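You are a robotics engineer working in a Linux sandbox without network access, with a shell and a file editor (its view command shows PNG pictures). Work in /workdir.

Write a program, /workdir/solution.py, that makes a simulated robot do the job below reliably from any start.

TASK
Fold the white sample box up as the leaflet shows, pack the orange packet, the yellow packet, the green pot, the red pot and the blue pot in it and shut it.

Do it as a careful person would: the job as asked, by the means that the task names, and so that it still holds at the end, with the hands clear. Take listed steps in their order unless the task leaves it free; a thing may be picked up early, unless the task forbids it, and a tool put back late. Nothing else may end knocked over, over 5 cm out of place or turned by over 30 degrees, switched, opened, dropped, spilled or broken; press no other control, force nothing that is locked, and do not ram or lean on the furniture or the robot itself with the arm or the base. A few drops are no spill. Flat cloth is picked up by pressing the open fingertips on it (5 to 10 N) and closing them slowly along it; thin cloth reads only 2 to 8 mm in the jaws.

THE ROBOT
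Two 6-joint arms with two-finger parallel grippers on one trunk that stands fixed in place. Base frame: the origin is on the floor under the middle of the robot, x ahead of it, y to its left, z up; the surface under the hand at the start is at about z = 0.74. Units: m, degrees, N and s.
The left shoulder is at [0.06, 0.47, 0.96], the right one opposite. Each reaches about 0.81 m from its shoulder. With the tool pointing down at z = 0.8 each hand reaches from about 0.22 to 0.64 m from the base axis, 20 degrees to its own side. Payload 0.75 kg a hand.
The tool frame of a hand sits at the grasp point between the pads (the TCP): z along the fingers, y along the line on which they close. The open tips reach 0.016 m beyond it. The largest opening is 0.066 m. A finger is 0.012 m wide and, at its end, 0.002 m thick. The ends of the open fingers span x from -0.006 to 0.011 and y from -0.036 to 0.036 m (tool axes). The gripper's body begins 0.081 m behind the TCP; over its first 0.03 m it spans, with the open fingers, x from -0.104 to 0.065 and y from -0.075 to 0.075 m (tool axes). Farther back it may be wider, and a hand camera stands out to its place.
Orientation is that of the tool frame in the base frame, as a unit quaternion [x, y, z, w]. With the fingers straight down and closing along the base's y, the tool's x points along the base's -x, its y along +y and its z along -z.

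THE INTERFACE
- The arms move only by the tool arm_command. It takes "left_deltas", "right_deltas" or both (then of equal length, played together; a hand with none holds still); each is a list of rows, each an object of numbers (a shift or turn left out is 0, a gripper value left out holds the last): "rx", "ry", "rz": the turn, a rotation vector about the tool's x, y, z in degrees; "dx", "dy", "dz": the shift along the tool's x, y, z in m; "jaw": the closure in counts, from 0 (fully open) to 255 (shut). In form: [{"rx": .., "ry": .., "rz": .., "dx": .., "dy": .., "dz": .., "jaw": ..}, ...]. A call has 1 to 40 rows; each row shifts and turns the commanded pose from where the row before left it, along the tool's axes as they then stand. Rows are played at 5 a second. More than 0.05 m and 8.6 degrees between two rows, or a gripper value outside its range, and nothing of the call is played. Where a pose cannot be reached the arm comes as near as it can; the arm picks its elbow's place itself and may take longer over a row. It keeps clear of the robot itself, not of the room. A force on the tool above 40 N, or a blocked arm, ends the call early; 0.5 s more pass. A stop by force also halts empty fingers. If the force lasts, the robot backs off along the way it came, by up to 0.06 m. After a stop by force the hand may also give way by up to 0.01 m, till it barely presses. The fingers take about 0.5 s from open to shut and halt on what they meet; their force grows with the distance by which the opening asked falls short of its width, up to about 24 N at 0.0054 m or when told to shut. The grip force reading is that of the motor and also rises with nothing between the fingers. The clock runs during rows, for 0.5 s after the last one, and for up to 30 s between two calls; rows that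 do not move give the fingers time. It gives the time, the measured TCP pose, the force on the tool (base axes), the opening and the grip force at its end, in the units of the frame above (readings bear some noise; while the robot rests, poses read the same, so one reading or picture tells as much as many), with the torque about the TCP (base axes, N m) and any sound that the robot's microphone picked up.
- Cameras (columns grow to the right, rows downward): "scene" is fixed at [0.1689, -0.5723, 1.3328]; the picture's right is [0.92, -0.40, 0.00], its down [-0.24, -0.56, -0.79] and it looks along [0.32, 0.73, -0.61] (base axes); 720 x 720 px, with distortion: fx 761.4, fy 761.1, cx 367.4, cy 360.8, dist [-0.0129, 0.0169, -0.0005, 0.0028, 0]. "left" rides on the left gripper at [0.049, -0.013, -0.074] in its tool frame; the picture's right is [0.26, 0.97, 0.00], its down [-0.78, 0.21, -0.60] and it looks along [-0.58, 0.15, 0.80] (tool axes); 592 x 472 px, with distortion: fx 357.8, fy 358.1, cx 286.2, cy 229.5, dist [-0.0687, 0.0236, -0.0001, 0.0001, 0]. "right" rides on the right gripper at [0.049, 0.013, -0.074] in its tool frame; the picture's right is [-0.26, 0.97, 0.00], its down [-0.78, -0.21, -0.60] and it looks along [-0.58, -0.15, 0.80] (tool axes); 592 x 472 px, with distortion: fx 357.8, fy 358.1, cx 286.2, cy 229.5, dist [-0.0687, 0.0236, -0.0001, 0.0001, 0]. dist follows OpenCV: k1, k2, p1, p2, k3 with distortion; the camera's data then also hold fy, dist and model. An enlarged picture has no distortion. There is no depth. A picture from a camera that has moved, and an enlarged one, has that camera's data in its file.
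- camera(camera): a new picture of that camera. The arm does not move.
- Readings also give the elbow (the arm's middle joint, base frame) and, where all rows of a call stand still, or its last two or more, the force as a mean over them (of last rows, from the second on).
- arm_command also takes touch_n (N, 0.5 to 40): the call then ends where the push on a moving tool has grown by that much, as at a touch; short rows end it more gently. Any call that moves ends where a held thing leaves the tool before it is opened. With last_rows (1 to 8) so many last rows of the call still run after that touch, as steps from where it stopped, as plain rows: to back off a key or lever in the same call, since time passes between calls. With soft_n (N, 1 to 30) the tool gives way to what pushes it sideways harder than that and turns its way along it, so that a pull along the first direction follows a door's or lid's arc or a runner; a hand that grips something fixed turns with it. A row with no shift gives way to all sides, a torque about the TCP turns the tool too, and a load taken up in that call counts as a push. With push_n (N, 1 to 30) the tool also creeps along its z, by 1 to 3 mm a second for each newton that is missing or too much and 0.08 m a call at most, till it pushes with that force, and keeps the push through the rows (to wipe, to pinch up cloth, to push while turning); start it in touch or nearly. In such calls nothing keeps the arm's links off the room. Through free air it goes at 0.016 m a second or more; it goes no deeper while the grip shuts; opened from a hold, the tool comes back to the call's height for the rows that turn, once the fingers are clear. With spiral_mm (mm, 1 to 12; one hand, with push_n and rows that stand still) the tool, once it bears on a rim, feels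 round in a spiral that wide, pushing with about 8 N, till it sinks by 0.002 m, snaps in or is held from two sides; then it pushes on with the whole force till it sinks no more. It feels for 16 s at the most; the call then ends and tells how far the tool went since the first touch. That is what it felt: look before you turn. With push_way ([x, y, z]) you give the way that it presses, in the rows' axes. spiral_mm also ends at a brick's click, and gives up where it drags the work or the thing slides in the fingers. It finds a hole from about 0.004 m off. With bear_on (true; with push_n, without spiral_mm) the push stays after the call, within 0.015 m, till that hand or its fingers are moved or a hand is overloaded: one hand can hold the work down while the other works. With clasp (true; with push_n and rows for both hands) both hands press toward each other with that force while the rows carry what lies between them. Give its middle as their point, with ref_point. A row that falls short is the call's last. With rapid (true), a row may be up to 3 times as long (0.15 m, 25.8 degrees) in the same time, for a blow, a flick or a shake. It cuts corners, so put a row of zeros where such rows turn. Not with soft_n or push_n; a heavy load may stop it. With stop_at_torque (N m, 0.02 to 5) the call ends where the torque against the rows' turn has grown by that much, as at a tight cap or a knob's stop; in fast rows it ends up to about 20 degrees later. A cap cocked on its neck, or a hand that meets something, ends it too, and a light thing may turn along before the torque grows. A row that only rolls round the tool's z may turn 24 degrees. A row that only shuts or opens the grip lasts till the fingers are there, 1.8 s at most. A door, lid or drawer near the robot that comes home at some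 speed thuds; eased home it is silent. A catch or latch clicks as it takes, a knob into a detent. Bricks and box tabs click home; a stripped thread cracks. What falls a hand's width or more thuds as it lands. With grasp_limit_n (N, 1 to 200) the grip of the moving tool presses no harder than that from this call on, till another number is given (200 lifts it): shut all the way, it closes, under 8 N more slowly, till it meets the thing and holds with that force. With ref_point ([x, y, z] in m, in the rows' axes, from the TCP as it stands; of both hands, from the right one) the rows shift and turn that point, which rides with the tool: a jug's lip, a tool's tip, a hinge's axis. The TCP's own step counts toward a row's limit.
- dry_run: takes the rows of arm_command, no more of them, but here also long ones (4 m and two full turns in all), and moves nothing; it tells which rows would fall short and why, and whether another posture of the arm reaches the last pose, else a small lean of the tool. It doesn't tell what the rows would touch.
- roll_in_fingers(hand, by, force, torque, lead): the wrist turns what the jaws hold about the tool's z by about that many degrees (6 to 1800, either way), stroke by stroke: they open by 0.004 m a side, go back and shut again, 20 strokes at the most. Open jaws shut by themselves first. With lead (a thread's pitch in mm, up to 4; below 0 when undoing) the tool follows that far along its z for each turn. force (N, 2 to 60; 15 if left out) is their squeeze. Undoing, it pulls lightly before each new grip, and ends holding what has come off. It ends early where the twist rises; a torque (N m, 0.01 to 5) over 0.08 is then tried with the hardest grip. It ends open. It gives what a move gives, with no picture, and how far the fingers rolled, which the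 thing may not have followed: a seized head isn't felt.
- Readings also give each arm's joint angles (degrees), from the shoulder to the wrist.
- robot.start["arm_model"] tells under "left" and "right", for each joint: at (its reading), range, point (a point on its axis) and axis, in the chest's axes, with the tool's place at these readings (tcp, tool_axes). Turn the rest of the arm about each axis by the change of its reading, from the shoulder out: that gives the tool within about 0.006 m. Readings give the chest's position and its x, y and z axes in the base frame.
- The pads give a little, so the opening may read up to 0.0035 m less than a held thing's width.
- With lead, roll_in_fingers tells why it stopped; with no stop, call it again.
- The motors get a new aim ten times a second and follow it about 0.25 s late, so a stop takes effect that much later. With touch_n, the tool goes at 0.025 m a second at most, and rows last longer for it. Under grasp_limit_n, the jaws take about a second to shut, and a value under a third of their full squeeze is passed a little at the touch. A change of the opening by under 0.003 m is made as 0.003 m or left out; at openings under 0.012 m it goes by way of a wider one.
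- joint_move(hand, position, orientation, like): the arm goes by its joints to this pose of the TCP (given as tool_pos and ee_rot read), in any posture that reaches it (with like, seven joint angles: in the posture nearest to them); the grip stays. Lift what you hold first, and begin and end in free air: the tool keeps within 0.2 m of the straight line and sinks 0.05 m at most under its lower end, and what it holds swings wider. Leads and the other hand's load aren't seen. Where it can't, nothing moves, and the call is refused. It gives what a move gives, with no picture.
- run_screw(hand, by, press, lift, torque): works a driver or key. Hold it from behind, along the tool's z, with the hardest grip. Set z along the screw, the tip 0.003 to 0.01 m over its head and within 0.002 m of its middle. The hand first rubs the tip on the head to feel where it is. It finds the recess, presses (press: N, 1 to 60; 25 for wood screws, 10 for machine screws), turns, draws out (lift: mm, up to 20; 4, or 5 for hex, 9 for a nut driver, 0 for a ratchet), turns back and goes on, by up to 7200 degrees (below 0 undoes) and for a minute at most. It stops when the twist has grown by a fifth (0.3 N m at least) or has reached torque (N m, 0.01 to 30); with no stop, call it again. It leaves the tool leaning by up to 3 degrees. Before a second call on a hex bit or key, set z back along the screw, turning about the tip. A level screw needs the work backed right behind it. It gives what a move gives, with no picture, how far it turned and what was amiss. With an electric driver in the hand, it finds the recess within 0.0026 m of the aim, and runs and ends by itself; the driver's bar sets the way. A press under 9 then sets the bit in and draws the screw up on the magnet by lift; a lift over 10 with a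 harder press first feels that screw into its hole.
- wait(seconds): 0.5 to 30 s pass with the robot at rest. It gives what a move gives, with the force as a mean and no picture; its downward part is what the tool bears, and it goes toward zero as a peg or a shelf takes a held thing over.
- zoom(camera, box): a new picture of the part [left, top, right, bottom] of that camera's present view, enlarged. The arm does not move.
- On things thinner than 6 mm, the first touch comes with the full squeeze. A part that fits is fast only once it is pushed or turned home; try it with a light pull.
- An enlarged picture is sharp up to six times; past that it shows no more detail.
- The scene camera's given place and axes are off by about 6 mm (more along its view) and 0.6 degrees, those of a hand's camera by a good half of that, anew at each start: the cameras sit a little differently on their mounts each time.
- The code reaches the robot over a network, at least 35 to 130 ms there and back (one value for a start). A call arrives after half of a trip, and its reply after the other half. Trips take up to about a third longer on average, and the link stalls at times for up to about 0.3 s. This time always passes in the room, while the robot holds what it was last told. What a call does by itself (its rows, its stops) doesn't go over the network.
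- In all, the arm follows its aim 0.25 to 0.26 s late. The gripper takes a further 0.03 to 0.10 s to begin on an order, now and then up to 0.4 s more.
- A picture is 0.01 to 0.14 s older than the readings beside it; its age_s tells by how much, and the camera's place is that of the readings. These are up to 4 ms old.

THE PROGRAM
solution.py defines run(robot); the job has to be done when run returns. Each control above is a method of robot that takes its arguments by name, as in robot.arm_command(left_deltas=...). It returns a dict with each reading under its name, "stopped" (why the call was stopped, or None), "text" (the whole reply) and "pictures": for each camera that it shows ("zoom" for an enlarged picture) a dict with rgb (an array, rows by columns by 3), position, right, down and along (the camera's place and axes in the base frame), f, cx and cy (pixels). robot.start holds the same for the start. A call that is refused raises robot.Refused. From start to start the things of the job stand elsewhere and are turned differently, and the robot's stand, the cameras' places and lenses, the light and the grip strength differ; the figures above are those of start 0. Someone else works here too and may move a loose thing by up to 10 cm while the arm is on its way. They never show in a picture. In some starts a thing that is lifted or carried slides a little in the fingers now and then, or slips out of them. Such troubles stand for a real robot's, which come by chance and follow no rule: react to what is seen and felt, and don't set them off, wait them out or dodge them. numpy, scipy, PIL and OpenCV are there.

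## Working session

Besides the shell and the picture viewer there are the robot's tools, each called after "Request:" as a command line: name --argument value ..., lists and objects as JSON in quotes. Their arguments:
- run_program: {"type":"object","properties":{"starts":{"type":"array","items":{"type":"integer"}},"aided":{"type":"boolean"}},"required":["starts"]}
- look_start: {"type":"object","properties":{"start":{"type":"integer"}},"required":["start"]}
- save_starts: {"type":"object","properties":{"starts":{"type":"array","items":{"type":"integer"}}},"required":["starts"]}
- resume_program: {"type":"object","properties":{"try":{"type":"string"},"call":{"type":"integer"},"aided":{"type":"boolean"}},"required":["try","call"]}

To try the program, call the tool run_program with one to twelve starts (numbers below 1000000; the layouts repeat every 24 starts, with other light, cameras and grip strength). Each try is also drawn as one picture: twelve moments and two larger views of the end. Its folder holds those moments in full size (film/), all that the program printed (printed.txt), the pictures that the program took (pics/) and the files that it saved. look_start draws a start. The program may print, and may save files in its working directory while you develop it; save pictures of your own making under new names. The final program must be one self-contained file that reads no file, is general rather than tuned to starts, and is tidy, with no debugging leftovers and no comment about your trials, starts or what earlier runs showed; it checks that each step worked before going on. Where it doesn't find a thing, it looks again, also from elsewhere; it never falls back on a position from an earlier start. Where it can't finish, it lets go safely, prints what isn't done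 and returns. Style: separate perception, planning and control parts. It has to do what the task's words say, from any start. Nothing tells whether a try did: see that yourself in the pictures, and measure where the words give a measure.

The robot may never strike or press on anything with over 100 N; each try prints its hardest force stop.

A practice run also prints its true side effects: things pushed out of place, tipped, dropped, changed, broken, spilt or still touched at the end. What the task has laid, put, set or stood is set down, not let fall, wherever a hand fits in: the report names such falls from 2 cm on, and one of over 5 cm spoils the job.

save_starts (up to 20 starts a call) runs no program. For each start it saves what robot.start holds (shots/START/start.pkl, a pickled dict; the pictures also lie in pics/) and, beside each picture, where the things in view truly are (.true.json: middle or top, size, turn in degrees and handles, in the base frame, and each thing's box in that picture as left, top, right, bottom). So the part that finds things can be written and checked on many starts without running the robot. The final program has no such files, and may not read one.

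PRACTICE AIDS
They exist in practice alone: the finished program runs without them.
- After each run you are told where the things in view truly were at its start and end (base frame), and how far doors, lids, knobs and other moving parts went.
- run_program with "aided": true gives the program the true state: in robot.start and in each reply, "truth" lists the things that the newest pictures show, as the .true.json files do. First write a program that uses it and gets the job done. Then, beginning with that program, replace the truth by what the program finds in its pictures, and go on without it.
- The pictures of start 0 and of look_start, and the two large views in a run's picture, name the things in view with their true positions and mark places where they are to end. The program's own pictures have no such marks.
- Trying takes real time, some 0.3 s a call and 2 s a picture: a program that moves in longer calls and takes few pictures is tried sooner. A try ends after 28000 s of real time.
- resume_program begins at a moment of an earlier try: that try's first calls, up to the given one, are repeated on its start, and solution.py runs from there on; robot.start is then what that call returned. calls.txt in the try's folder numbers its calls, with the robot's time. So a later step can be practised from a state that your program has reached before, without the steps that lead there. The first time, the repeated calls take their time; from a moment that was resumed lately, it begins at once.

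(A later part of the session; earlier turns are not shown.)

Request:
run_program --starts '[21,11,6,19]' --aided true

```text
start 21: the program ran to its end; ended at 1612 s after 1105 calls; force stops 0; side effects: none; picture: runs/071_start21/film.png
truly, at the start (base frame, m): white sample box middle [0.311, -0.069, 0.741], turned 144.0 degrees; orange packet middle [0.505, -0.167, 0.75], turned 13.0 degrees; white sample box inside top [0.31, -0.07, 0.743], turned 144.0 degrees; yellow packet middle [0.526, -0.285, 0.75], turned 125.0 degrees; green pot middle [0.504, 0.138, 0.75], turned -106.0 degrees; red pot middle [0.541, 0.044, 0.75], turned -96.0 degrees; blue pot middle [0.553, -0.097, 0.75], turned -89.0 degrees; white sample box left back ear middle [0.35, -0.228, 0.741], turned to 0.0 degrees (shut 90.0, open 0.0); white sample box left lid wing middle [0.28, -0.306, 0.741], turned to 0.0 degrees (shut 90.0, open 0.0); white sample box back wall middle [0.249, -0.154, 0.741], turned to -0.0 degrees (shut 90.0, open 0.0); white sample box left side middle [0.412, -0.143, 0.741], turned to 0.0 degrees (shut 90.0, open 0.0); white sample box lid middle [0.189, -0.235, 0.741], turned to -0.0 degrees (shut 90.0, open 0.0); white sample box right front ear middle [0.273, 0.092, 0.741], turned to -0.0 degrees (shut 90.0, open 0.0); white sample box right side middle [0.21, 0.006, 0.741], turned to 0.0 degrees (shut 90.0, open 0.0); white sample box front wall middle [0.374, 0.017, 0.741], turned to -0.0 degrees (shut 90.0, open 0.0); white sample box wall top middle [0.39, 0.039, 0.741], turned to -0.0 degrees (shut 90.0, open 0.0)
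truly, at the end (base frame, m): white sample box middle [0.381, 0.01, 0.742], turned 163.0 degrees; orange packet middle [0.565, -0.167, 0.75], turned 12.0 degrees; white sample box inside top [0.381, 0.008, 0.743], turned 163.0 degrees; yellow packet middle [0.543, -0.3, 0.75], turned 125.0 degrees; green pot middle [0.546, 0.172, 0.75], turned -100.0 degrees; red pot middle [0.552, 0.044, 0.75], turned -96.0 degrees; blue pot middle [0.553, -0.097, 0.75], turned -89.0 degrees; white sample box left side middle [0.483, -0.021, 0.765], turned to 78.8 degrees (shut 90.0, open 0.0); white sample box front wall middle [0.412, 0.111, 0.742], turned to 0.1 degrees (shut 90.0, open 0.0); white sample box wall top middle [0.42, 0.137, 0.742], turned to -0.0 degrees (shut 90.0, open 0.0); white sample box left front ear middle [0.515, 0.082, 0.765], turned to -0.8 degrees (shut 90.0, open 0.0); white sample box right side middle [0.261, 0.047, 0.742], turned to 0.1 degrees (shut 90.0, open 0.0); white sample box back wall middle [0.35, -0.091, 0.741], turned to -0.0 degrees (shut 90.0, open 0.0); white sample box inner wall middle [0.428, 0.163, 0.742], turned to -0.0 degrees (shut 90.0, open 0.0); white sample box right front ear middle [0.293, 0.149, 0.742], turned to 0.0 degrees (shut 90.0, open 0.0); white sample box left back ear middle [0.453, -0.122, 0.765], turned to -0.8 degrees (shut 90.0, open 0.0)
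truly, parts that move: white sample box left back ear turns from 90 (shut) to 0 (open) degrees: 0 at the start, -8.8 to 0.1 on the way, -0.8 at the end; white sample box left lid wing turns from 90 (shut) to 0 (open) degrees: 0 at the start, 0 to 0 on the way, 0 at the end; white sample box back wall turns from 90 (shut) to 0 (open) degrees: -0 at the start, -0 to 0.1 on the way, -0 at the end; white sample box left side turns from 90 (shut) to 0 (open) degrees: 0 at the start, 0 to 138.8 on the way, 78.8 at the end; white sample box lid turns from 90 (shut) to 0 (open) degrees: -0 at the start, -0.1 to -0 on the way, -0 at the end; white sample box right front ear turns from 90 (shut) to 0 (open) degrees: -0 at the start, -0 to -0 on the way, 0 at the end; white sample box right side turns from 90 (shut) to 0 (open) degrees: 0 at the start, 0 to 0.1 on the way, 0.1 at the end; white sample box front wall turns from 90 (shut) to 0 (open) degrees: -0 at the start, -0 to 0.1 on the way, 0.1 at the end

start 11: the program ran to its end; ended at 727 s after 505 calls; force stops 2, the hardest at 43 N; side effects: none; picture: runs/071_start11/film.png
truly, at the start (base frame, m): white sample box middle [0.409, 0.186, 0.741], turned 147.0 degrees; orange packet middle [0.573, 0.002, 0.75], turned -102.0 degrees; white sample box inside top [0.408, 0.184, 0.743], turned 147.0 degrees; yellow packet middle [0.614, -0.086, 0.75], turned 14.0 degrees; green pot middle [0.633, 0.3, 0.75], turned -56.0 degrees; red pot middle [0.65, 0.208, 0.75], turned -102.0 degrees; blue pot middle [0.621, 0.125, 0.75], turned 23.0 degrees; white sample box left lid wing middle [0.393, -0.053, 0.741], turned to 0.0 degrees (shut 90.0, open 0.0); white sample box front wall middle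 [0.466, 0.275, 0.741], turned to -0.0 degrees (shut 90.0, open 0.0); white sample box wall top middle [0.481, 0.298, 0.741], turned to -0.0 degrees (shut 90.0, open 0.0); white sample box lid flap middle [0.245, -0.068, 0.741], turned to 0.0 degrees (shut 90.0, open 0.0); white sample box inner wall middle [0.496, 0.32, 0.741], turned to -0.0 degrees (shut 90.0, open 0.0); white sample box lid middle [0.297, 0.012, 0.741], turned to -0.0 degrees (shut 90.0, open 0.0); white sample box right front ear middle [0.362, 0.344, 0.741], turned to -0.0 degrees (shut 90.0, open 0.0); white sample box right side middle [0.303, 0.254, 0.741], turned to 0.0 degrees (shut 90.0, open 0.0); white sample box left back ear middle [0.458, 0.029, 0.741], turned to 0.0 degrees (shut 90.0, open 0.0)
truly, at the end (base frame, m): white sample box middle [0.383, 0.091, 0.742], turned 166.0 degrees; orange packet middle [0.573, 0.002, 0.75], turned -102.0 degrees; white sample box inside top [0.383, 0.089, 0.743], turned 166.0 degrees; yellow packet middle [0.614, -0.086, 0.75], turned 14.0 degrees; green pot middle [0.633, 0.3, 0.75], turned -56.0 degrees; red pot middle [0.65, 0.208, 0.75], turned -102.0 degrees; blue pot middle [0.621, 0.125, 0.75], turned 23.0 degrees; white sample box front wall middle [0.409, 0.193, 0.742], turned to 0.0 degrees (shut 90.0, open 0.0); white sample box left side middle [0.485, 0.065, 0.765], turned to 82.3 degrees (shut 90.0, open 0.0); white sample box wall top middle [0.416, 0.22, 0.742], turned to -0.0 degrees (shut 90.0, open 0.0); white sample box left front ear middle [0.514, 0.168, 0.765], turned to -5.4 degrees (shut 90.0, open 0.0); white sample box right side middle [0.262, 0.121, 0.742], turned to 0.1 degrees (shut 90.0, open 0.0); white sample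 box inner wall middle [0.423, 0.246, 0.742], turned to -0.0 degrees (shut 90.0, open 0.0); white sample box right front ear middle [0.288, 0.226, 0.742], turned to 0.0 degrees (shut 90.0, open 0.0); white sample box back wall middle [0.357, -0.012, 0.742], turned to -0.0 degrees (shut 90.0, open 0.0); white sample box left back ear middle [0.461, -0.038, 0.765], turned to -5.4 degrees (shut 90.0, open 0.0)
truly, parts that move: white sample box left lid wing turns from 90 (shut) to 0 (open) degrees: 0 at the start, 0 to 0 on the way, 0 at the end; white sample box front wall turns from 90 (shut) to 0 (open) degrees: -0 at the start, -0 to 0.1 on the way, 0 at the end; white sample box wall top turns from 90 (shut) to 0 (open) degrees: -0 at the start, -0 to -0 on the way, -0 at the end; white sample box lid flap turns from 90 (shut) to 0 (open) degrees: 0 at the start, 0 to 0 on the way, 0 at the end; white sample box inner wall turns from 90 (shut) to 0 (open) degrees: -0 at the start, -0 to -0 on the way, -0 at the end; white sample box lid turns from 90 (shut) to 0 (open) degrees: -0 at the start, -0 to -0 on the way, -0 at the end; white sample box right front ear turns from 90 (shut) to 0 (open) degrees: -0 at the start, -0 to -0 on the way, 0 at the end; white sample box right side turns from 90 (shut) to 0 (open) degrees: 0 at the start, 0 to 0.1 on the way, 0.1 at the end

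start 6: the program ran to its end; ended at 362 s after 257 calls; force stops 0; side effects: none; picture: runs/071_start6/film.png
truly, at the start (base frame, m): white sample box middle [0.389, 0.011, 0.741], turned -177.0 degrees; orange packet middle [0.598, -0.048, 0.75], turned -99.0 degrees; white sample box inside top [0.389, 0.01, 0.743], turned -177.0 degrees; yellow packet middle [0.607, -0.196, 0.75], turned -97.0 degrees; green pot middle [0.554, 0.194, 0.75], turned -89.0 degrees; red pot middle [0.6, 0.108, 0.75], turned -102.0 degrees; blue pot middle [0.596, 0.031, 0.75], turned -80.0 degrees; white sample box wall top middle [0.382, 0.144, 0.741], turned to -0.0 degrees (shut 90.0, open 0.0); white sample box inner wall middle [0.38, 0.171, 0.741], turned to 0.0 degrees (shut 90.0, open 0.0); white sample box front wall middle [0.383, 0.117, 0.741], turned to -0.0 degrees (shut 90.0, open 0.0); white sample box right front ear middle [0.258, 0.112, 0.741], turned to -0.0 degrees (shut 90.0, open 0.0); white sample box back wall middle [0.395, -0.094, 0.741], turned to -0.0 degrees (shut 90.0, open 0.0); white sample box right back ear middle [0.27, -0.101, 0.741], turned to 0.0 degrees (shut 90.0, open 0.0); white sample box lid middle [0.401, -0.195, 0.741], turned to 0.0 degrees (shut 90.0, open 0.0); white sample box right lid wing middle [0.286, -0.204, 0.741], turned to 0.0 degrees (shut 90.0, open 0.0); white sample box right side middle [0.264, 0.004, 0.741], turned to 0.0 degrees (shut 90.0, open 0.0)
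truly, at the end (base frame, m): white sample box middle [0.378, 0.001, 0.742], turned -178.0 degrees; orange packet middle [0.598, -0.048, 0.75], turned -99.0 degrees; white sample box inside top [0.378, 0.0, 0.743], turned -178.0 degrees; yellow packet middle [0.607, -0.196, 0.75], turned -97.0 degrees; green pot middle [0.554, 0.194, 0.75], turned -89.0 degrees; red pot middle [0.6, 0.108, 0.75], turned -102.0 degrees; blue pot middle [0.596, 0.031, 0.75], turned -80.0 degrees; white sample box right side middle [0.252, -0.003, 0.742], turned to 0.1 degrees (shut 90.0, open 0.0); white sample box right front ear middle [0.248, 0.104, 0.742], turned to 0.0 degrees (shut 90.0, open 0.0); white sample box front wall middle [0.373, 0.107, 0.742], turned to 0.0 degrees (shut 90.0, open 0.0); white sample box wall top middle [0.372, 0.135, 0.742], turned to 0.0 degrees (shut 90.0, open 0.0); white sample box right back ear middle [0.256, -0.109, 0.742], turned to 0.1 degrees (shut 90.0, open 0.0); white sample box inner wall middle [0.371, 0.161, 0.742], turned to -0.0 degrees (shut 90.0, open 0.0); white sample box back wall middle [0.382, -0.104, 0.742], turned to 0.0 degrees (shut 90.0, open 0.0); white sample box left side middle [0.482, 0.006, 0.765], turned to 82.4 degrees (shut 90.0, open 0.0); white sample box left front ear middle [0.482, 0.113, 0.765], turned to -7.5 degrees (shut 90.0, open 0.0)
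truly, parts that move: white sample box wall top turns from 90 (shut) to 0 (open) degrees: -0 at the start, -0 to -0 on the way, 0 at the end; white sample box inner wall turns from 90 (shut) to 0 (open) degrees: 0 at the start, 0 to 0 on the way, -0 at the end; white sample box front wall turns from 90 (shut) to 0 (open) degrees: -0 at the start, -0 to 0.1 on the way, 0 at the end; white sample box right front ear turns from 90 (shut) to 0 (open) degrees: -0 at the start, -0 to -0 on the way, 0 at the end; white sample box back wall turns from 90 (shut) to 0 (open) degrees: -0 at the start, -0 to 0.1 on the way, 0 at the end; white sample box right back ear turns from 90 (shut) to 0 (open) degrees: 0 at the start, 0 to 0.1 on the way, 0.1 at the end; white sample box lid turns from 90 (shut) to 0 (open) degrees: 0 at the start, 0 to 0 on the way, 0 at the end; white sample box right lid wing turns from 90 (shut) to 0 (open) degrees: 0 at the start, 0 to 0 on the way, 0 at the end

start 19: the program ran to its end; ended at 588 s after 380 calls; force stops 0; side effects: none; picture: runs/071_start19/film.png
truly, at the start (base frame, m): white sample box middle [0.379, 0.109, 0.741], turned 150.0 degrees; orange packet middle [0.56, -0.015, 0.75], turned -75.0 degrees; white sample box inside top [0.378, 0.107, 0.743], turned 150.0 degrees; yellow packet middle [0.582, -0.131, 0.75], turned 11.0 degrees; green pot middle [0.599, 0.26, 0.75], turned -79.0 degrees; red pot middle [0.6, 0.158, 0.75], turned -102.0 degrees; blue pot middle [0.602, 0.058, 0.75], turned -87.0 degrees; white sample box left lid wing middle [0.373, -0.13, 0.741], turned to 0.0 degrees (shut 90.0, open 0.0); white sample box lid middle [0.275, -0.069, 0.741], turned to -0.0 degrees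 (shut 90.0, open 0.0); white sample box left back ear middle [0.434, -0.045, 0.741], turned to 0.0 degrees (shut 90.0, open 0.0); white sample box back wall middle [0.325, 0.017, 0.741], turned to -0.0 degrees (shut 90.0, open 0.0); white sample box lid flap middle [0.226, -0.152, 0.741], turned to 0.0 degrees (shut 90.0, open 0.0); white sample box right lid wing middle [0.174, -0.014, 0.741], turned to 0.0 degrees (shut 90.0, open 0.0); white sample box left side middle [0.487, 0.046, 0.741], turned to 0.0 degrees (shut 90.0, open 0.0); white sample box right back ear middle [0.217, 0.081, 0.741], turned to 0.0 degrees (shut 90.0, open 0.0); white sample box inner wall middle [0.459, 0.247, 0.741], turned to -0.0 degrees (shut 90.0, open 0.0)
truly, at the end (base frame, m): white sample box middle [0.372, 0.107, 0.742], turned 159.0 degrees; orange packet middle [0.56, -0.015, 0.75], turned -75.0 degrees; white sample box inside top [0.372, 0.105, 0.743], turned 159.0 degrees; yellow packet middle [0.582, -0.131, 0.75], turned 11.0 degrees; green pot middle [0.599, 0.26, 0.75], turned -79.0 degrees; red pot middle [0.6, 0.158, 0.75], turned -102.0 degrees; blue pot middle [0.602, 0.058, 0.75], turned -87.0 degrees; white sample box left side middle [0.472, 0.068, 0.765], turned to 77.5 degrees (shut 90.0, open 0.0); white sample box front wall middle [0.411, 0.206, 0.742], turned to 0.0 degrees (shut 90.0, open 0.0); white sample box left front ear middle [0.511, 0.168, 0.765], turned to -1.2 degrees (shut 90.0, open 0.0); white sample box wall top middle [0.42, 0.231, 0.742], turned to -0.0 degrees (shut 90.0, open 0.0); white sample box right side middle [0.255, 0.152, 0.742], turned to 0.1 degrees (shut 90.0, open 0.0); white sample box back wall middle [0.334,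 0.008, 0.742], turned to -0.0 degrees (shut 90.0, open 0.0); white sample box inner wall middle [0.43, 0.256, 0.742], turned to -0.0 degrees (shut 90.0, open 0.0); white sample box right front ear middle [0.294, 0.252, 0.742], turned to 0.0 degrees (shut 90.0, open 0.0); white sample box left back ear middle [0.435, -0.03, 0.765], turned to -1.3 degrees (shut 90.0, open 0.0)
truly, parts that move: white sample box left lid wing turns from 90 (shut) to 0 (open) degrees: 0 at the start, 0 to 0 on the way, 0 at the end; white sample box lid turns from 90 (shut) to 0 (open) degrees: -0 at the start, -0.1 to -0 on the way, -0 at the end; white sample box left back ear turns from 90 (shut) to 0 (open) degrees: 0 at the start, -10.6 to 0.2 on the way, -1.3 at the end; white sample box back wall turns from 90 (shut) to 0 (open) degrees: -0 at the start, -0 to 0.1 on the way, -0 at the end; white sample box lid flap turns from 90 (shut) to 0 (open) degrees: 0 at the start, 0 to 0 on the way, 0 at the end; white sample box right lid wing turns from 90 (shut) to 0 (open) degrees: 0 at the start, 0 to 0 on the way, 0 at the end; white sample box left side turns from 90 (shut) to 0 (open) degrees: 0 at the start, 0 to 139.7 on the way, 77.5 at the end; white sample box right back ear turns from 90 (shut) to 0 (open) degrees: 0 at the start, 0 to 0.1 on the way, 0.1 at the end
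```

```bash
cd /workdir; grep -h -A4 "^slide" runs/071_start19/out.txt | cut -c1-150 | head -16; sed -n '/^far side/,/DONE/p' runs/071_start21/out.txt | cut -c1-130 | head -18; for s in 6 11 19 21; do grep -h "SETB\|Stopped\|Trace\|Error" runs/071_start$s/out.txt | cut -c1-150 | sort -k3 | uniq -c -f2; done;  grep -h -A3 "^slide" runs/071_start6/out.txt | cut -c1-150 | tail -12
```

```text
slide left [376.88 108.64 -29.94] [335.  90.   0.]
  . pinned   l tip [ 5.4 -1.2 16.3] miss [-1.  1. -0.] F [ -0.   0. -22.] w65.7 g0  @379,109,1,-30
  . slid     l tip [ 4.1 -1.8 17.1] miss [-0.  2. -1.] F [  8.   7. -24.] w66.0 g0  @326,80,1,-26
LOOK 004 l c56 191 0.98  [325.  78. -26.] err [-0.5  0.5 -0.1] 
slide left [324.91  77.66 -26.05] [335.  90.   0.]
  . pinned   l tip [ 5.7 -2.1 16.8] miss [-2.  2. -1.] F [  1.  -3. -24.] w65.7 g0  @325,79,1,-26
  . slid     l tip [ 5.6  2.2 17. ] miss [-2. -2. -1.] F [ -7.  10. -21.] w65.0 g0  @325,80,1,-26
LOOK 005 l c69 192 0.98  [323.  79. -26.] err [-0.6  0.5 -0.2] 
slide left [322.74  79.43 -25.81] [335.  90.   0.]
  . pinned   l tip [ 4.   0.8 16.7] miss [-0. -1. -1.] F [ -1.   4. -24.] w66.0 g0  @323,81,1,-26
  . slid     l tip [ 5.6  3.7 16.9] miss [-2. -4. -1.] F [ -5.  10. -22.] w65.7 g0  @323,81,1,-26
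LOOK 006 l c80 190 0.98  [321.  80. -26.] err [-0.6  0.2 -0. ] 
slide left [321.43  80.1  -25.73] [335.  90.   0.]
  . pinned   l tip [ 4.2 -0.  16.7] miss [-0.  0. -1.] F [ -0.   3. -24.] w65.5 g0  @322,82,1,-26
  . slid     l tip [ 3.6  2.3 16.8] miss [ 0. -2. -1.] F [ -3.   4. -23.] w65.4 g0  @322,82,1,-26
LOOK 007 l c89 189 0.97  [321.  81. -26.] err [-0.7  0.8 -0.2] 
far side right along 0 lean 0
  . B        r tip [-11.5   1.1   6.5] miss [-1. -1. -4.] F [-1.  2. 27.] w65.2 g0  @311,-69,1,-36
  . nip-5    r tip [-2.5  0.7  5.6] miss [-4. -1. -3.] F [ 2.  0. 25.] w56.0 g0  @311,-69,1,-36
  . nip-3    r tip [0.  0.2 4.1] miss [-1. -0. -1.] F [ 2.  3. 24.] w53.0 g0  @311,-69,1,-36
  . nip-1    r tip [-0.3  0.3  4. ] miss [ 1. -0. -1.] F [ 1.  3. 24.] w50.5 g0  @311,-69,1,-36
  . nip1     r tip [-0.3  0.5  4.2] miss [ 1. -0. -1.] F [ 0.  3. 24.] w47.5 g0  @311,-69,1,-36
  . roll14   r tip [-0.3  0.4  4.3] miss [ 4. -0.  0.] F [-0.  2. 24.] w38.4 g0  @311,-69,1,-36
  . roll24   r tip [-0.6  0.4  4.8] miss [ 0. -0. -1.] F [ 1.  1. 22.] w37.4 g0  @311,-69,1,-36
LOOK 007 r c71 136 0.91  [308. -66. -35.] err [-0.4  0.2  0. ] *SF=-0(0)
far side right along 0 lean 0
  . B        r tip [-12.6   1.3   6.6] miss [ 1. -1. -4.] F [-1. -2. 26.] w65.2 g0  @310,-68,2,-36
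  . nip-5    r tip [-3.7  0.9  5.7] miss [-4. -1. -3.] F [ 0. -1. 23.] w56.0 g0  @310,-68,2,-36
  . nip-3    r tip [-1.8  0.3  3.9] miss [-1. -0. -1.] F [ 2.  1. 21.] w54.0 g2  @310,-68,1,-36
  . nip-1    r tip [-1.8  0.4  4.2] miss [ 2. -0. -1.] F [-0. -2. 22.] w50.5 g1  @310,-68,1,-36
  . nip1     r tip [-1.6  0.5  4.2] miss [ 1. -0. -1.] F [ 0.  2. 21.] w47.3 g0  @310,-68,1,-36
  . roll14   r tip [-1.8  0.6  4.4] miss [ 4. -1.  0.] F [-1.  2. 24.] w37.8 g0  @310,-68,1,-36
  . roll24   r tip [-2.1  0.5  4.8] miss [ 0. -0. -1.] F [-0.  0. 23.] w36.9 g0  @310,-68,1,-36
LOOK 008 r c89 136 0.93  [307. -66. -35.] err [-0.2  0.2 -0.2] *SF=0(0)
      5 SETBACK 190 a pose was out of reach
      1 Stopped, because a pose was out of reach. Not done: fold up the near side; fold in the back ears; fold in the front ears; fold and lock the front wall
      1 SETBACK 62 stopped in row 13 (left hand): the force on the tool passed its limit at 43 N (the readings are from after the stop); the commanded pose is
      1 SETBACK 47 stopped in row 14 (left hand): the force on the tool passed its limit at 40 N (the readings are from after the stop); the commanded pose is
      6 SETBACK 108 the box does not come to the work place
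      1 Stopped, because the box does not come to the work place. Not done: make room; fold up the near side; fold in the back ears; fold in the front ears; f
      6 SETBACK 191 the box does not come to the work place
      1 Stopped, because the box does not come to the work place. Not done: make room; fold up the near side; fold in the back ears; fold in the front ears; f
      5 SETBACK 1012 the box does not come to the work place
      1 Stopped, because the box does not come to the work place. Not done: make room; fold up the near side; fold in the back ears; fold in the front ears; f
      4 SETBACK 228 the far side does not stay up
  . pinned   l tip [ 6.5 -1.6 16. ] miss [-2.  2. -0.] F [ -0.   0. -23.] w66.0 g0  @389,11,1,3
  . slid     l tip [ 7.2  0.4 16.5] miss [-3. -1. -1.] F [  4.   8. -20.] w66.0 g0  @339,10,1,5
LOOK 005 l c58 219 0.94  [341.  11.   5.] err [-0.1  0.6 -0.2] 
--
slide left [332.85  11.32   6.74] [384.     9.96   0.  ]
  . pinned   l tip [ 4.9  0.1 16.4] miss [-1. -0. -0.] F [ -3.   3. -21.] w66.0 g0 SF=83 EFF=-8 EFB=-8 @328,9,1,7
  . slid     l tip [-0.4 -3.1 15.8] miss [4. 3. 0.] F [ -1.  -9. -22.] w66.0 g0 SF=82 EFF=-8 EFB=-8 @375,-1,1,2
LOOK 013 l c168 172 0.91  [382.   4.   3.] err [-0.1  0.3 -0.2] EFF=0(-8) EFB=0(-8)
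slide left [382.14   3.6    2.66] [384.     9.96   0.  ]
  . pinned   l tip [ 6.5 -0.7 16.2] miss [-2.  1. -0.] F [  5.  -3. -25.] w65.7 g0 SF=82 EFF=-8 EFB=-8 @378,0,1,2
  . slid     l tip [-0.  -4.2 16.2] miss [ 4.  4. -0.] F [ -7.  -1. -21.] w65.7 g0 SF=82 EFF=-8 EFB=-8 @378,1,1,2
LOOK 014 l c179 167 0.91  [382.   4.   2.] err [-0.2  0.2 -0.1] EFF=0(-8) EFB=0(-8)
```

```bash
cd /workdir; grep -m2 -B4 "SETB" runs/071_start6/out.txt | cut -c1-420; sed -n '/^far side/,/DONE/p' runs/071_start6/out.txt | cut -c1-130 | head -36; grep -m2 -B3 "SETB" runs/071_start11/out.txt | cut -c1-120; grep -h -A4 "  . way" runs/071_start{19,11,21}/out.txt | grep "way\| to1\|LOOK" | cut -c1-130
```

```text
== DONE make_room call 179 t 0 real 206
LOOK 015 l c181 200 0.99  [382.   5.   2.] err [-0.2  0.5 -0.1] EFF=0(-8) EFB=0(-8)
near side left along -57 lean 0
   TEXT 190 ["left hand out of reach, approached as far as the arm can: row 2 (row 2: the arm would meet the robot's body; short by 0.003 m and 0.0 degrees)"]
SETBACK 190 a pose was out of reach
LOOK 016 l c197 210 0.98  [382.   4.   2.] err [-0.4  0.2 -0.2] EFF=0(-8) EFB=0(-8) *SN=-0(0)
near side left along -57 lean 0
   TEXT 209 ["left hand out of reach, approached as far as the arm can: row 1 (row 1: the arm would meet the robot's body; short by 0.003 m and 0.0 degrees)"]
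SETBACK 209 a pose was out of reach
far side left along 57 lean -4
  . B        l tip [-9.8 56.9  4.5] miss [-2.  1. -2.] F [ 4. -4. 29.] w66.0 g0  @337,8,2,5
  . nip-5    l tip [-2.6 58.5  4. ] miss [-3. -0. -2.] F [ 4. -5. 23.] w58.5 g4  @337,8,2,5
  . nip-3    l tip [-0.5 58.   3.3] miss [ 0. -0. -0.] F [ 8. -9. 32.] w54.3 g0  @337,8,2,5
  . nip-1    l tip [-0.6 58.2  3. ] miss [ 2. -1.  0.] F [ 4. -5. 32.] w50.7 g0  @337,8,2,5
  . nip1     l tip [-0.5 58.3  3.1] miss [ 1. -1.  0.] F [ 6. -8. 31.] w47.4 g0  @337,8,2,5
  . roll14   l tip [-0.8 58.3  3.3] miss [ 3. -1.  1.] F [ 4. -6. 20.] w40.2 g0  @337,8,2,5
  . roll24   l tip [-0.9 58.7  3.7] miss [ 0. -2. -0.] F [ 5. -8. 25.] w39.3 g0  @337,8,2,5
LOOK 007 l c81 185 0.95  [339.  12.   5.] err [ 0.   0.8 -0.2] *SF=-0(0)
far side left along 57 lean -4
  . B        l tip [-10.9  57.4   4.4] miss [-1.  0. -2.] F [ 4. -5. 31.] w65.7 g0  @334,8,2,5
  . nip-5    l tip [-3.6 58.5  3.6] miss [-3. -0. -2.] F [ 8. -7. 26.] w58.2 g3  @334,8,2,5
  . nip-3    l tip [-1.9 58.   2.9] miss [ 0. -0.  0.] F [ 3. -2. 32.] w54.9 g2  @335,9,2,5
  . nip-1    l tip [-1.8 58.1  3.1] miss [ 1. -1.  0.] F [ 4. -4. 36.] w51.9 g0  @335,9,2,5
  . nip1     l tip [-1.8 58.2  3.1] miss [ 1. -1.  0.] F [ 8. -9. 31.] w49.8 g7  @335,9,2,5
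  . roll14   l tip [-1.9 58.5  3.5] miss [ 0. -2.  0.] F [ 4. -5. 21.] w49.2 g9 SF=15 @335,8,2,5
  . roll24   l tip [-2.1 58.7  3.9] miss [ 0. -2. -0.] F [ 6. -8. 26.] w48.9 g8 SF=26 @335,8,2,5
LOOK 008 l c103 185 0.95  [338.  12.   6.] err [ 0.   0.7 -0.3] *SF=8(9)
far side left along 57 lean -4
  . pinch    l tip [-10.8  55.9   3.3] miss [-1.  1.  0.] F [ 6. -8. 30.] w57.9 g9 SF=9 @333,9,2,6
  . roll46   l tip [-9.4 56.7  4.3] miss [-3.  0.  0.] F [ 6. -5. 20.] w49.2 g4 SF=65 @332,9,2,6
LOOK 009 l c120 184 0.96  [336.  12.   6.] err [-0.3  0.7 -0.2] ?SF=26(35)
LOOK 010 l c122 362 0.92  [336.  12.   6.] err [-0.4  0.7 -0.2] *SF=33(35)
far side left along 57 lean 0
  . way      l tip [-13.5  56.    9.4] miss [-8.  1. -8.] F [ 2. -0. 33.] w33.9 g12 SF=96 @332,9,2,6
  . to140 w12.7 l tip [-14.7  58.8   4.1] miss [-6. -2. -1.] F [ 3.  0. 17.] w12.3 g0 SF=129 @331,9,1,6
LOOK 011 l c141 175 0.94  [333.  11.   7.] err [-0.3  0.2 -0.3] *SF=72(72)
far side left along 57 lean 0
  . way      l tip [-26.3  58.1   3.6] miss [-1. -1. -0.] F [ 2. -1. 20.] w25.2 g0 SF=124 @329,9,1,6
  . to150 w13.5 l tip [-25.6  58.5   3.7] miss [-3. -2. -1.] F [ 1. -2. 28.] w14.4 g7 SF=145 EFF=-24 EFB=-24 @329,9,1,6
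LOOK 012 l c157 175 0.95  [333.  11.   7.] err [-0.2  0.4 -0.2] *SF=82(83) EFF=0(-8) EFB=0(-8)
== DONE fold_far_side call 157 t 0 real 187
slide left [404.03 184.18 -32.83] [335.  90.   0.]
  . pinned   l tip [ 3.7 -0.6 15.7] miss [0. 1. 0.] F [ -0.   5. -25.] w65.6 g0  @409,186,1,-33
   TEXT 47 ['stops so far: 1, the hardest at 40 N', 'stopped in row 14 (left hand): the force on the tool passed its lim
SETBACK 47 stopped in row 14 (left hand): the force on the tool passed its limit at 40 N (the readings are from after th
--
   TEXT 61 ['stops so far: 1, the hardest at 40 N']
  . pinned   l tip [ 4.1 -2.3 15.1] miss [-0.  2.  1.] F [  0.  -1. -28.] w65.4 g0  @367,133,1,-27
   TEXT 62 ['stops so far: 2, the hardest at 43 N', 'stopped in row 13 (left hand): the force on the tool passed its lim
SETBACK 62 stopped in row 13 (left hand): the force on the tool passed its limit at 43 N (the readings are from after th
  . way      r tip [-22.3 -57.9   2.9] miss [-1.  1.  1.] F [ 1.  1. 22.] w24.1 g0 SF=124 @322,84,1,-25
  . to140 w14.9 r tip [-22.  -58.3   2.7] miss [-3.  1.  0.] F [ 1. -1. 27.] w15.9 g4 EFB=-11 SF=140 EFF=-11 @322,84,1,-25
LOOK 012 r c149 132 0.87  [320.  81. -25.] err [-2.3 -0.5  0.3] *SF=78(78)
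  . way      l tip [-23.4  36.1   5.8] miss [ 1.  2. -2.] F [ 0.  0. 24.] w25.6 g0 SF=121 @316,84,1,-21
  . to140 w14.2 l tip [-23.2  36.5   5.8] miss [-0.  1. -3.] F [ 2. -0. 16.] w15.2 g4 SF=138 EFF=-7 EFB=-7 @316,84,1,-21
  . way      l tip [-28.7  54.9   5.3] miss [ 1.  2. -2.] F [ 2.  0. 22.] w30.8 g0 SF=118 @316,84,1,-21
  . to146 w15.3 l tip [-28.4  54.6   5.7] miss [-0.  2. -3.] F [ 2. -0. 26.] w16.4 g7 SF=143 EFF=-20 EFB=-20 @316,84,1,-21
  . way      r tip [-24.9   0.2   5.2] miss [ 2. -0. -1.] F [ 0. -4. 27.] w23.8 g0 SF=124 @288,-52,1,-29
  . to140 w14.9 r tip [-24.5   0.1   5.3] miss [ 0. -0. -3.] F [ 0. -4. 26.] w15.4 g4 SF=139 EFF=-9 EFB=-9 @288,-52,1,-29
LOOK 048 r c758 124 0.86  [286. -50. -29.] err [-0.1  0.7 -0.1] *SF=77(78)
  . way      r tip [-28.6   0.8   5.3] miss [ 2. -1. -1.] F [ 1. -2. 26.] w28.9 g0 SF=120 @288,-52,1,-29
  . to145 w15.6 r tip [-21.5  -0.2   5.4] miss [-6.  0. -2.] F [ 2. -3. 25.] w14.3 g0 SF=136 EFF=-4 EFB=-4 @288,-52,1,-29
LOOK 049 r c773 120 0.82  [284. -50. -29.] err [-0.4 -0.1 -0.1] *SF=78(79)
```

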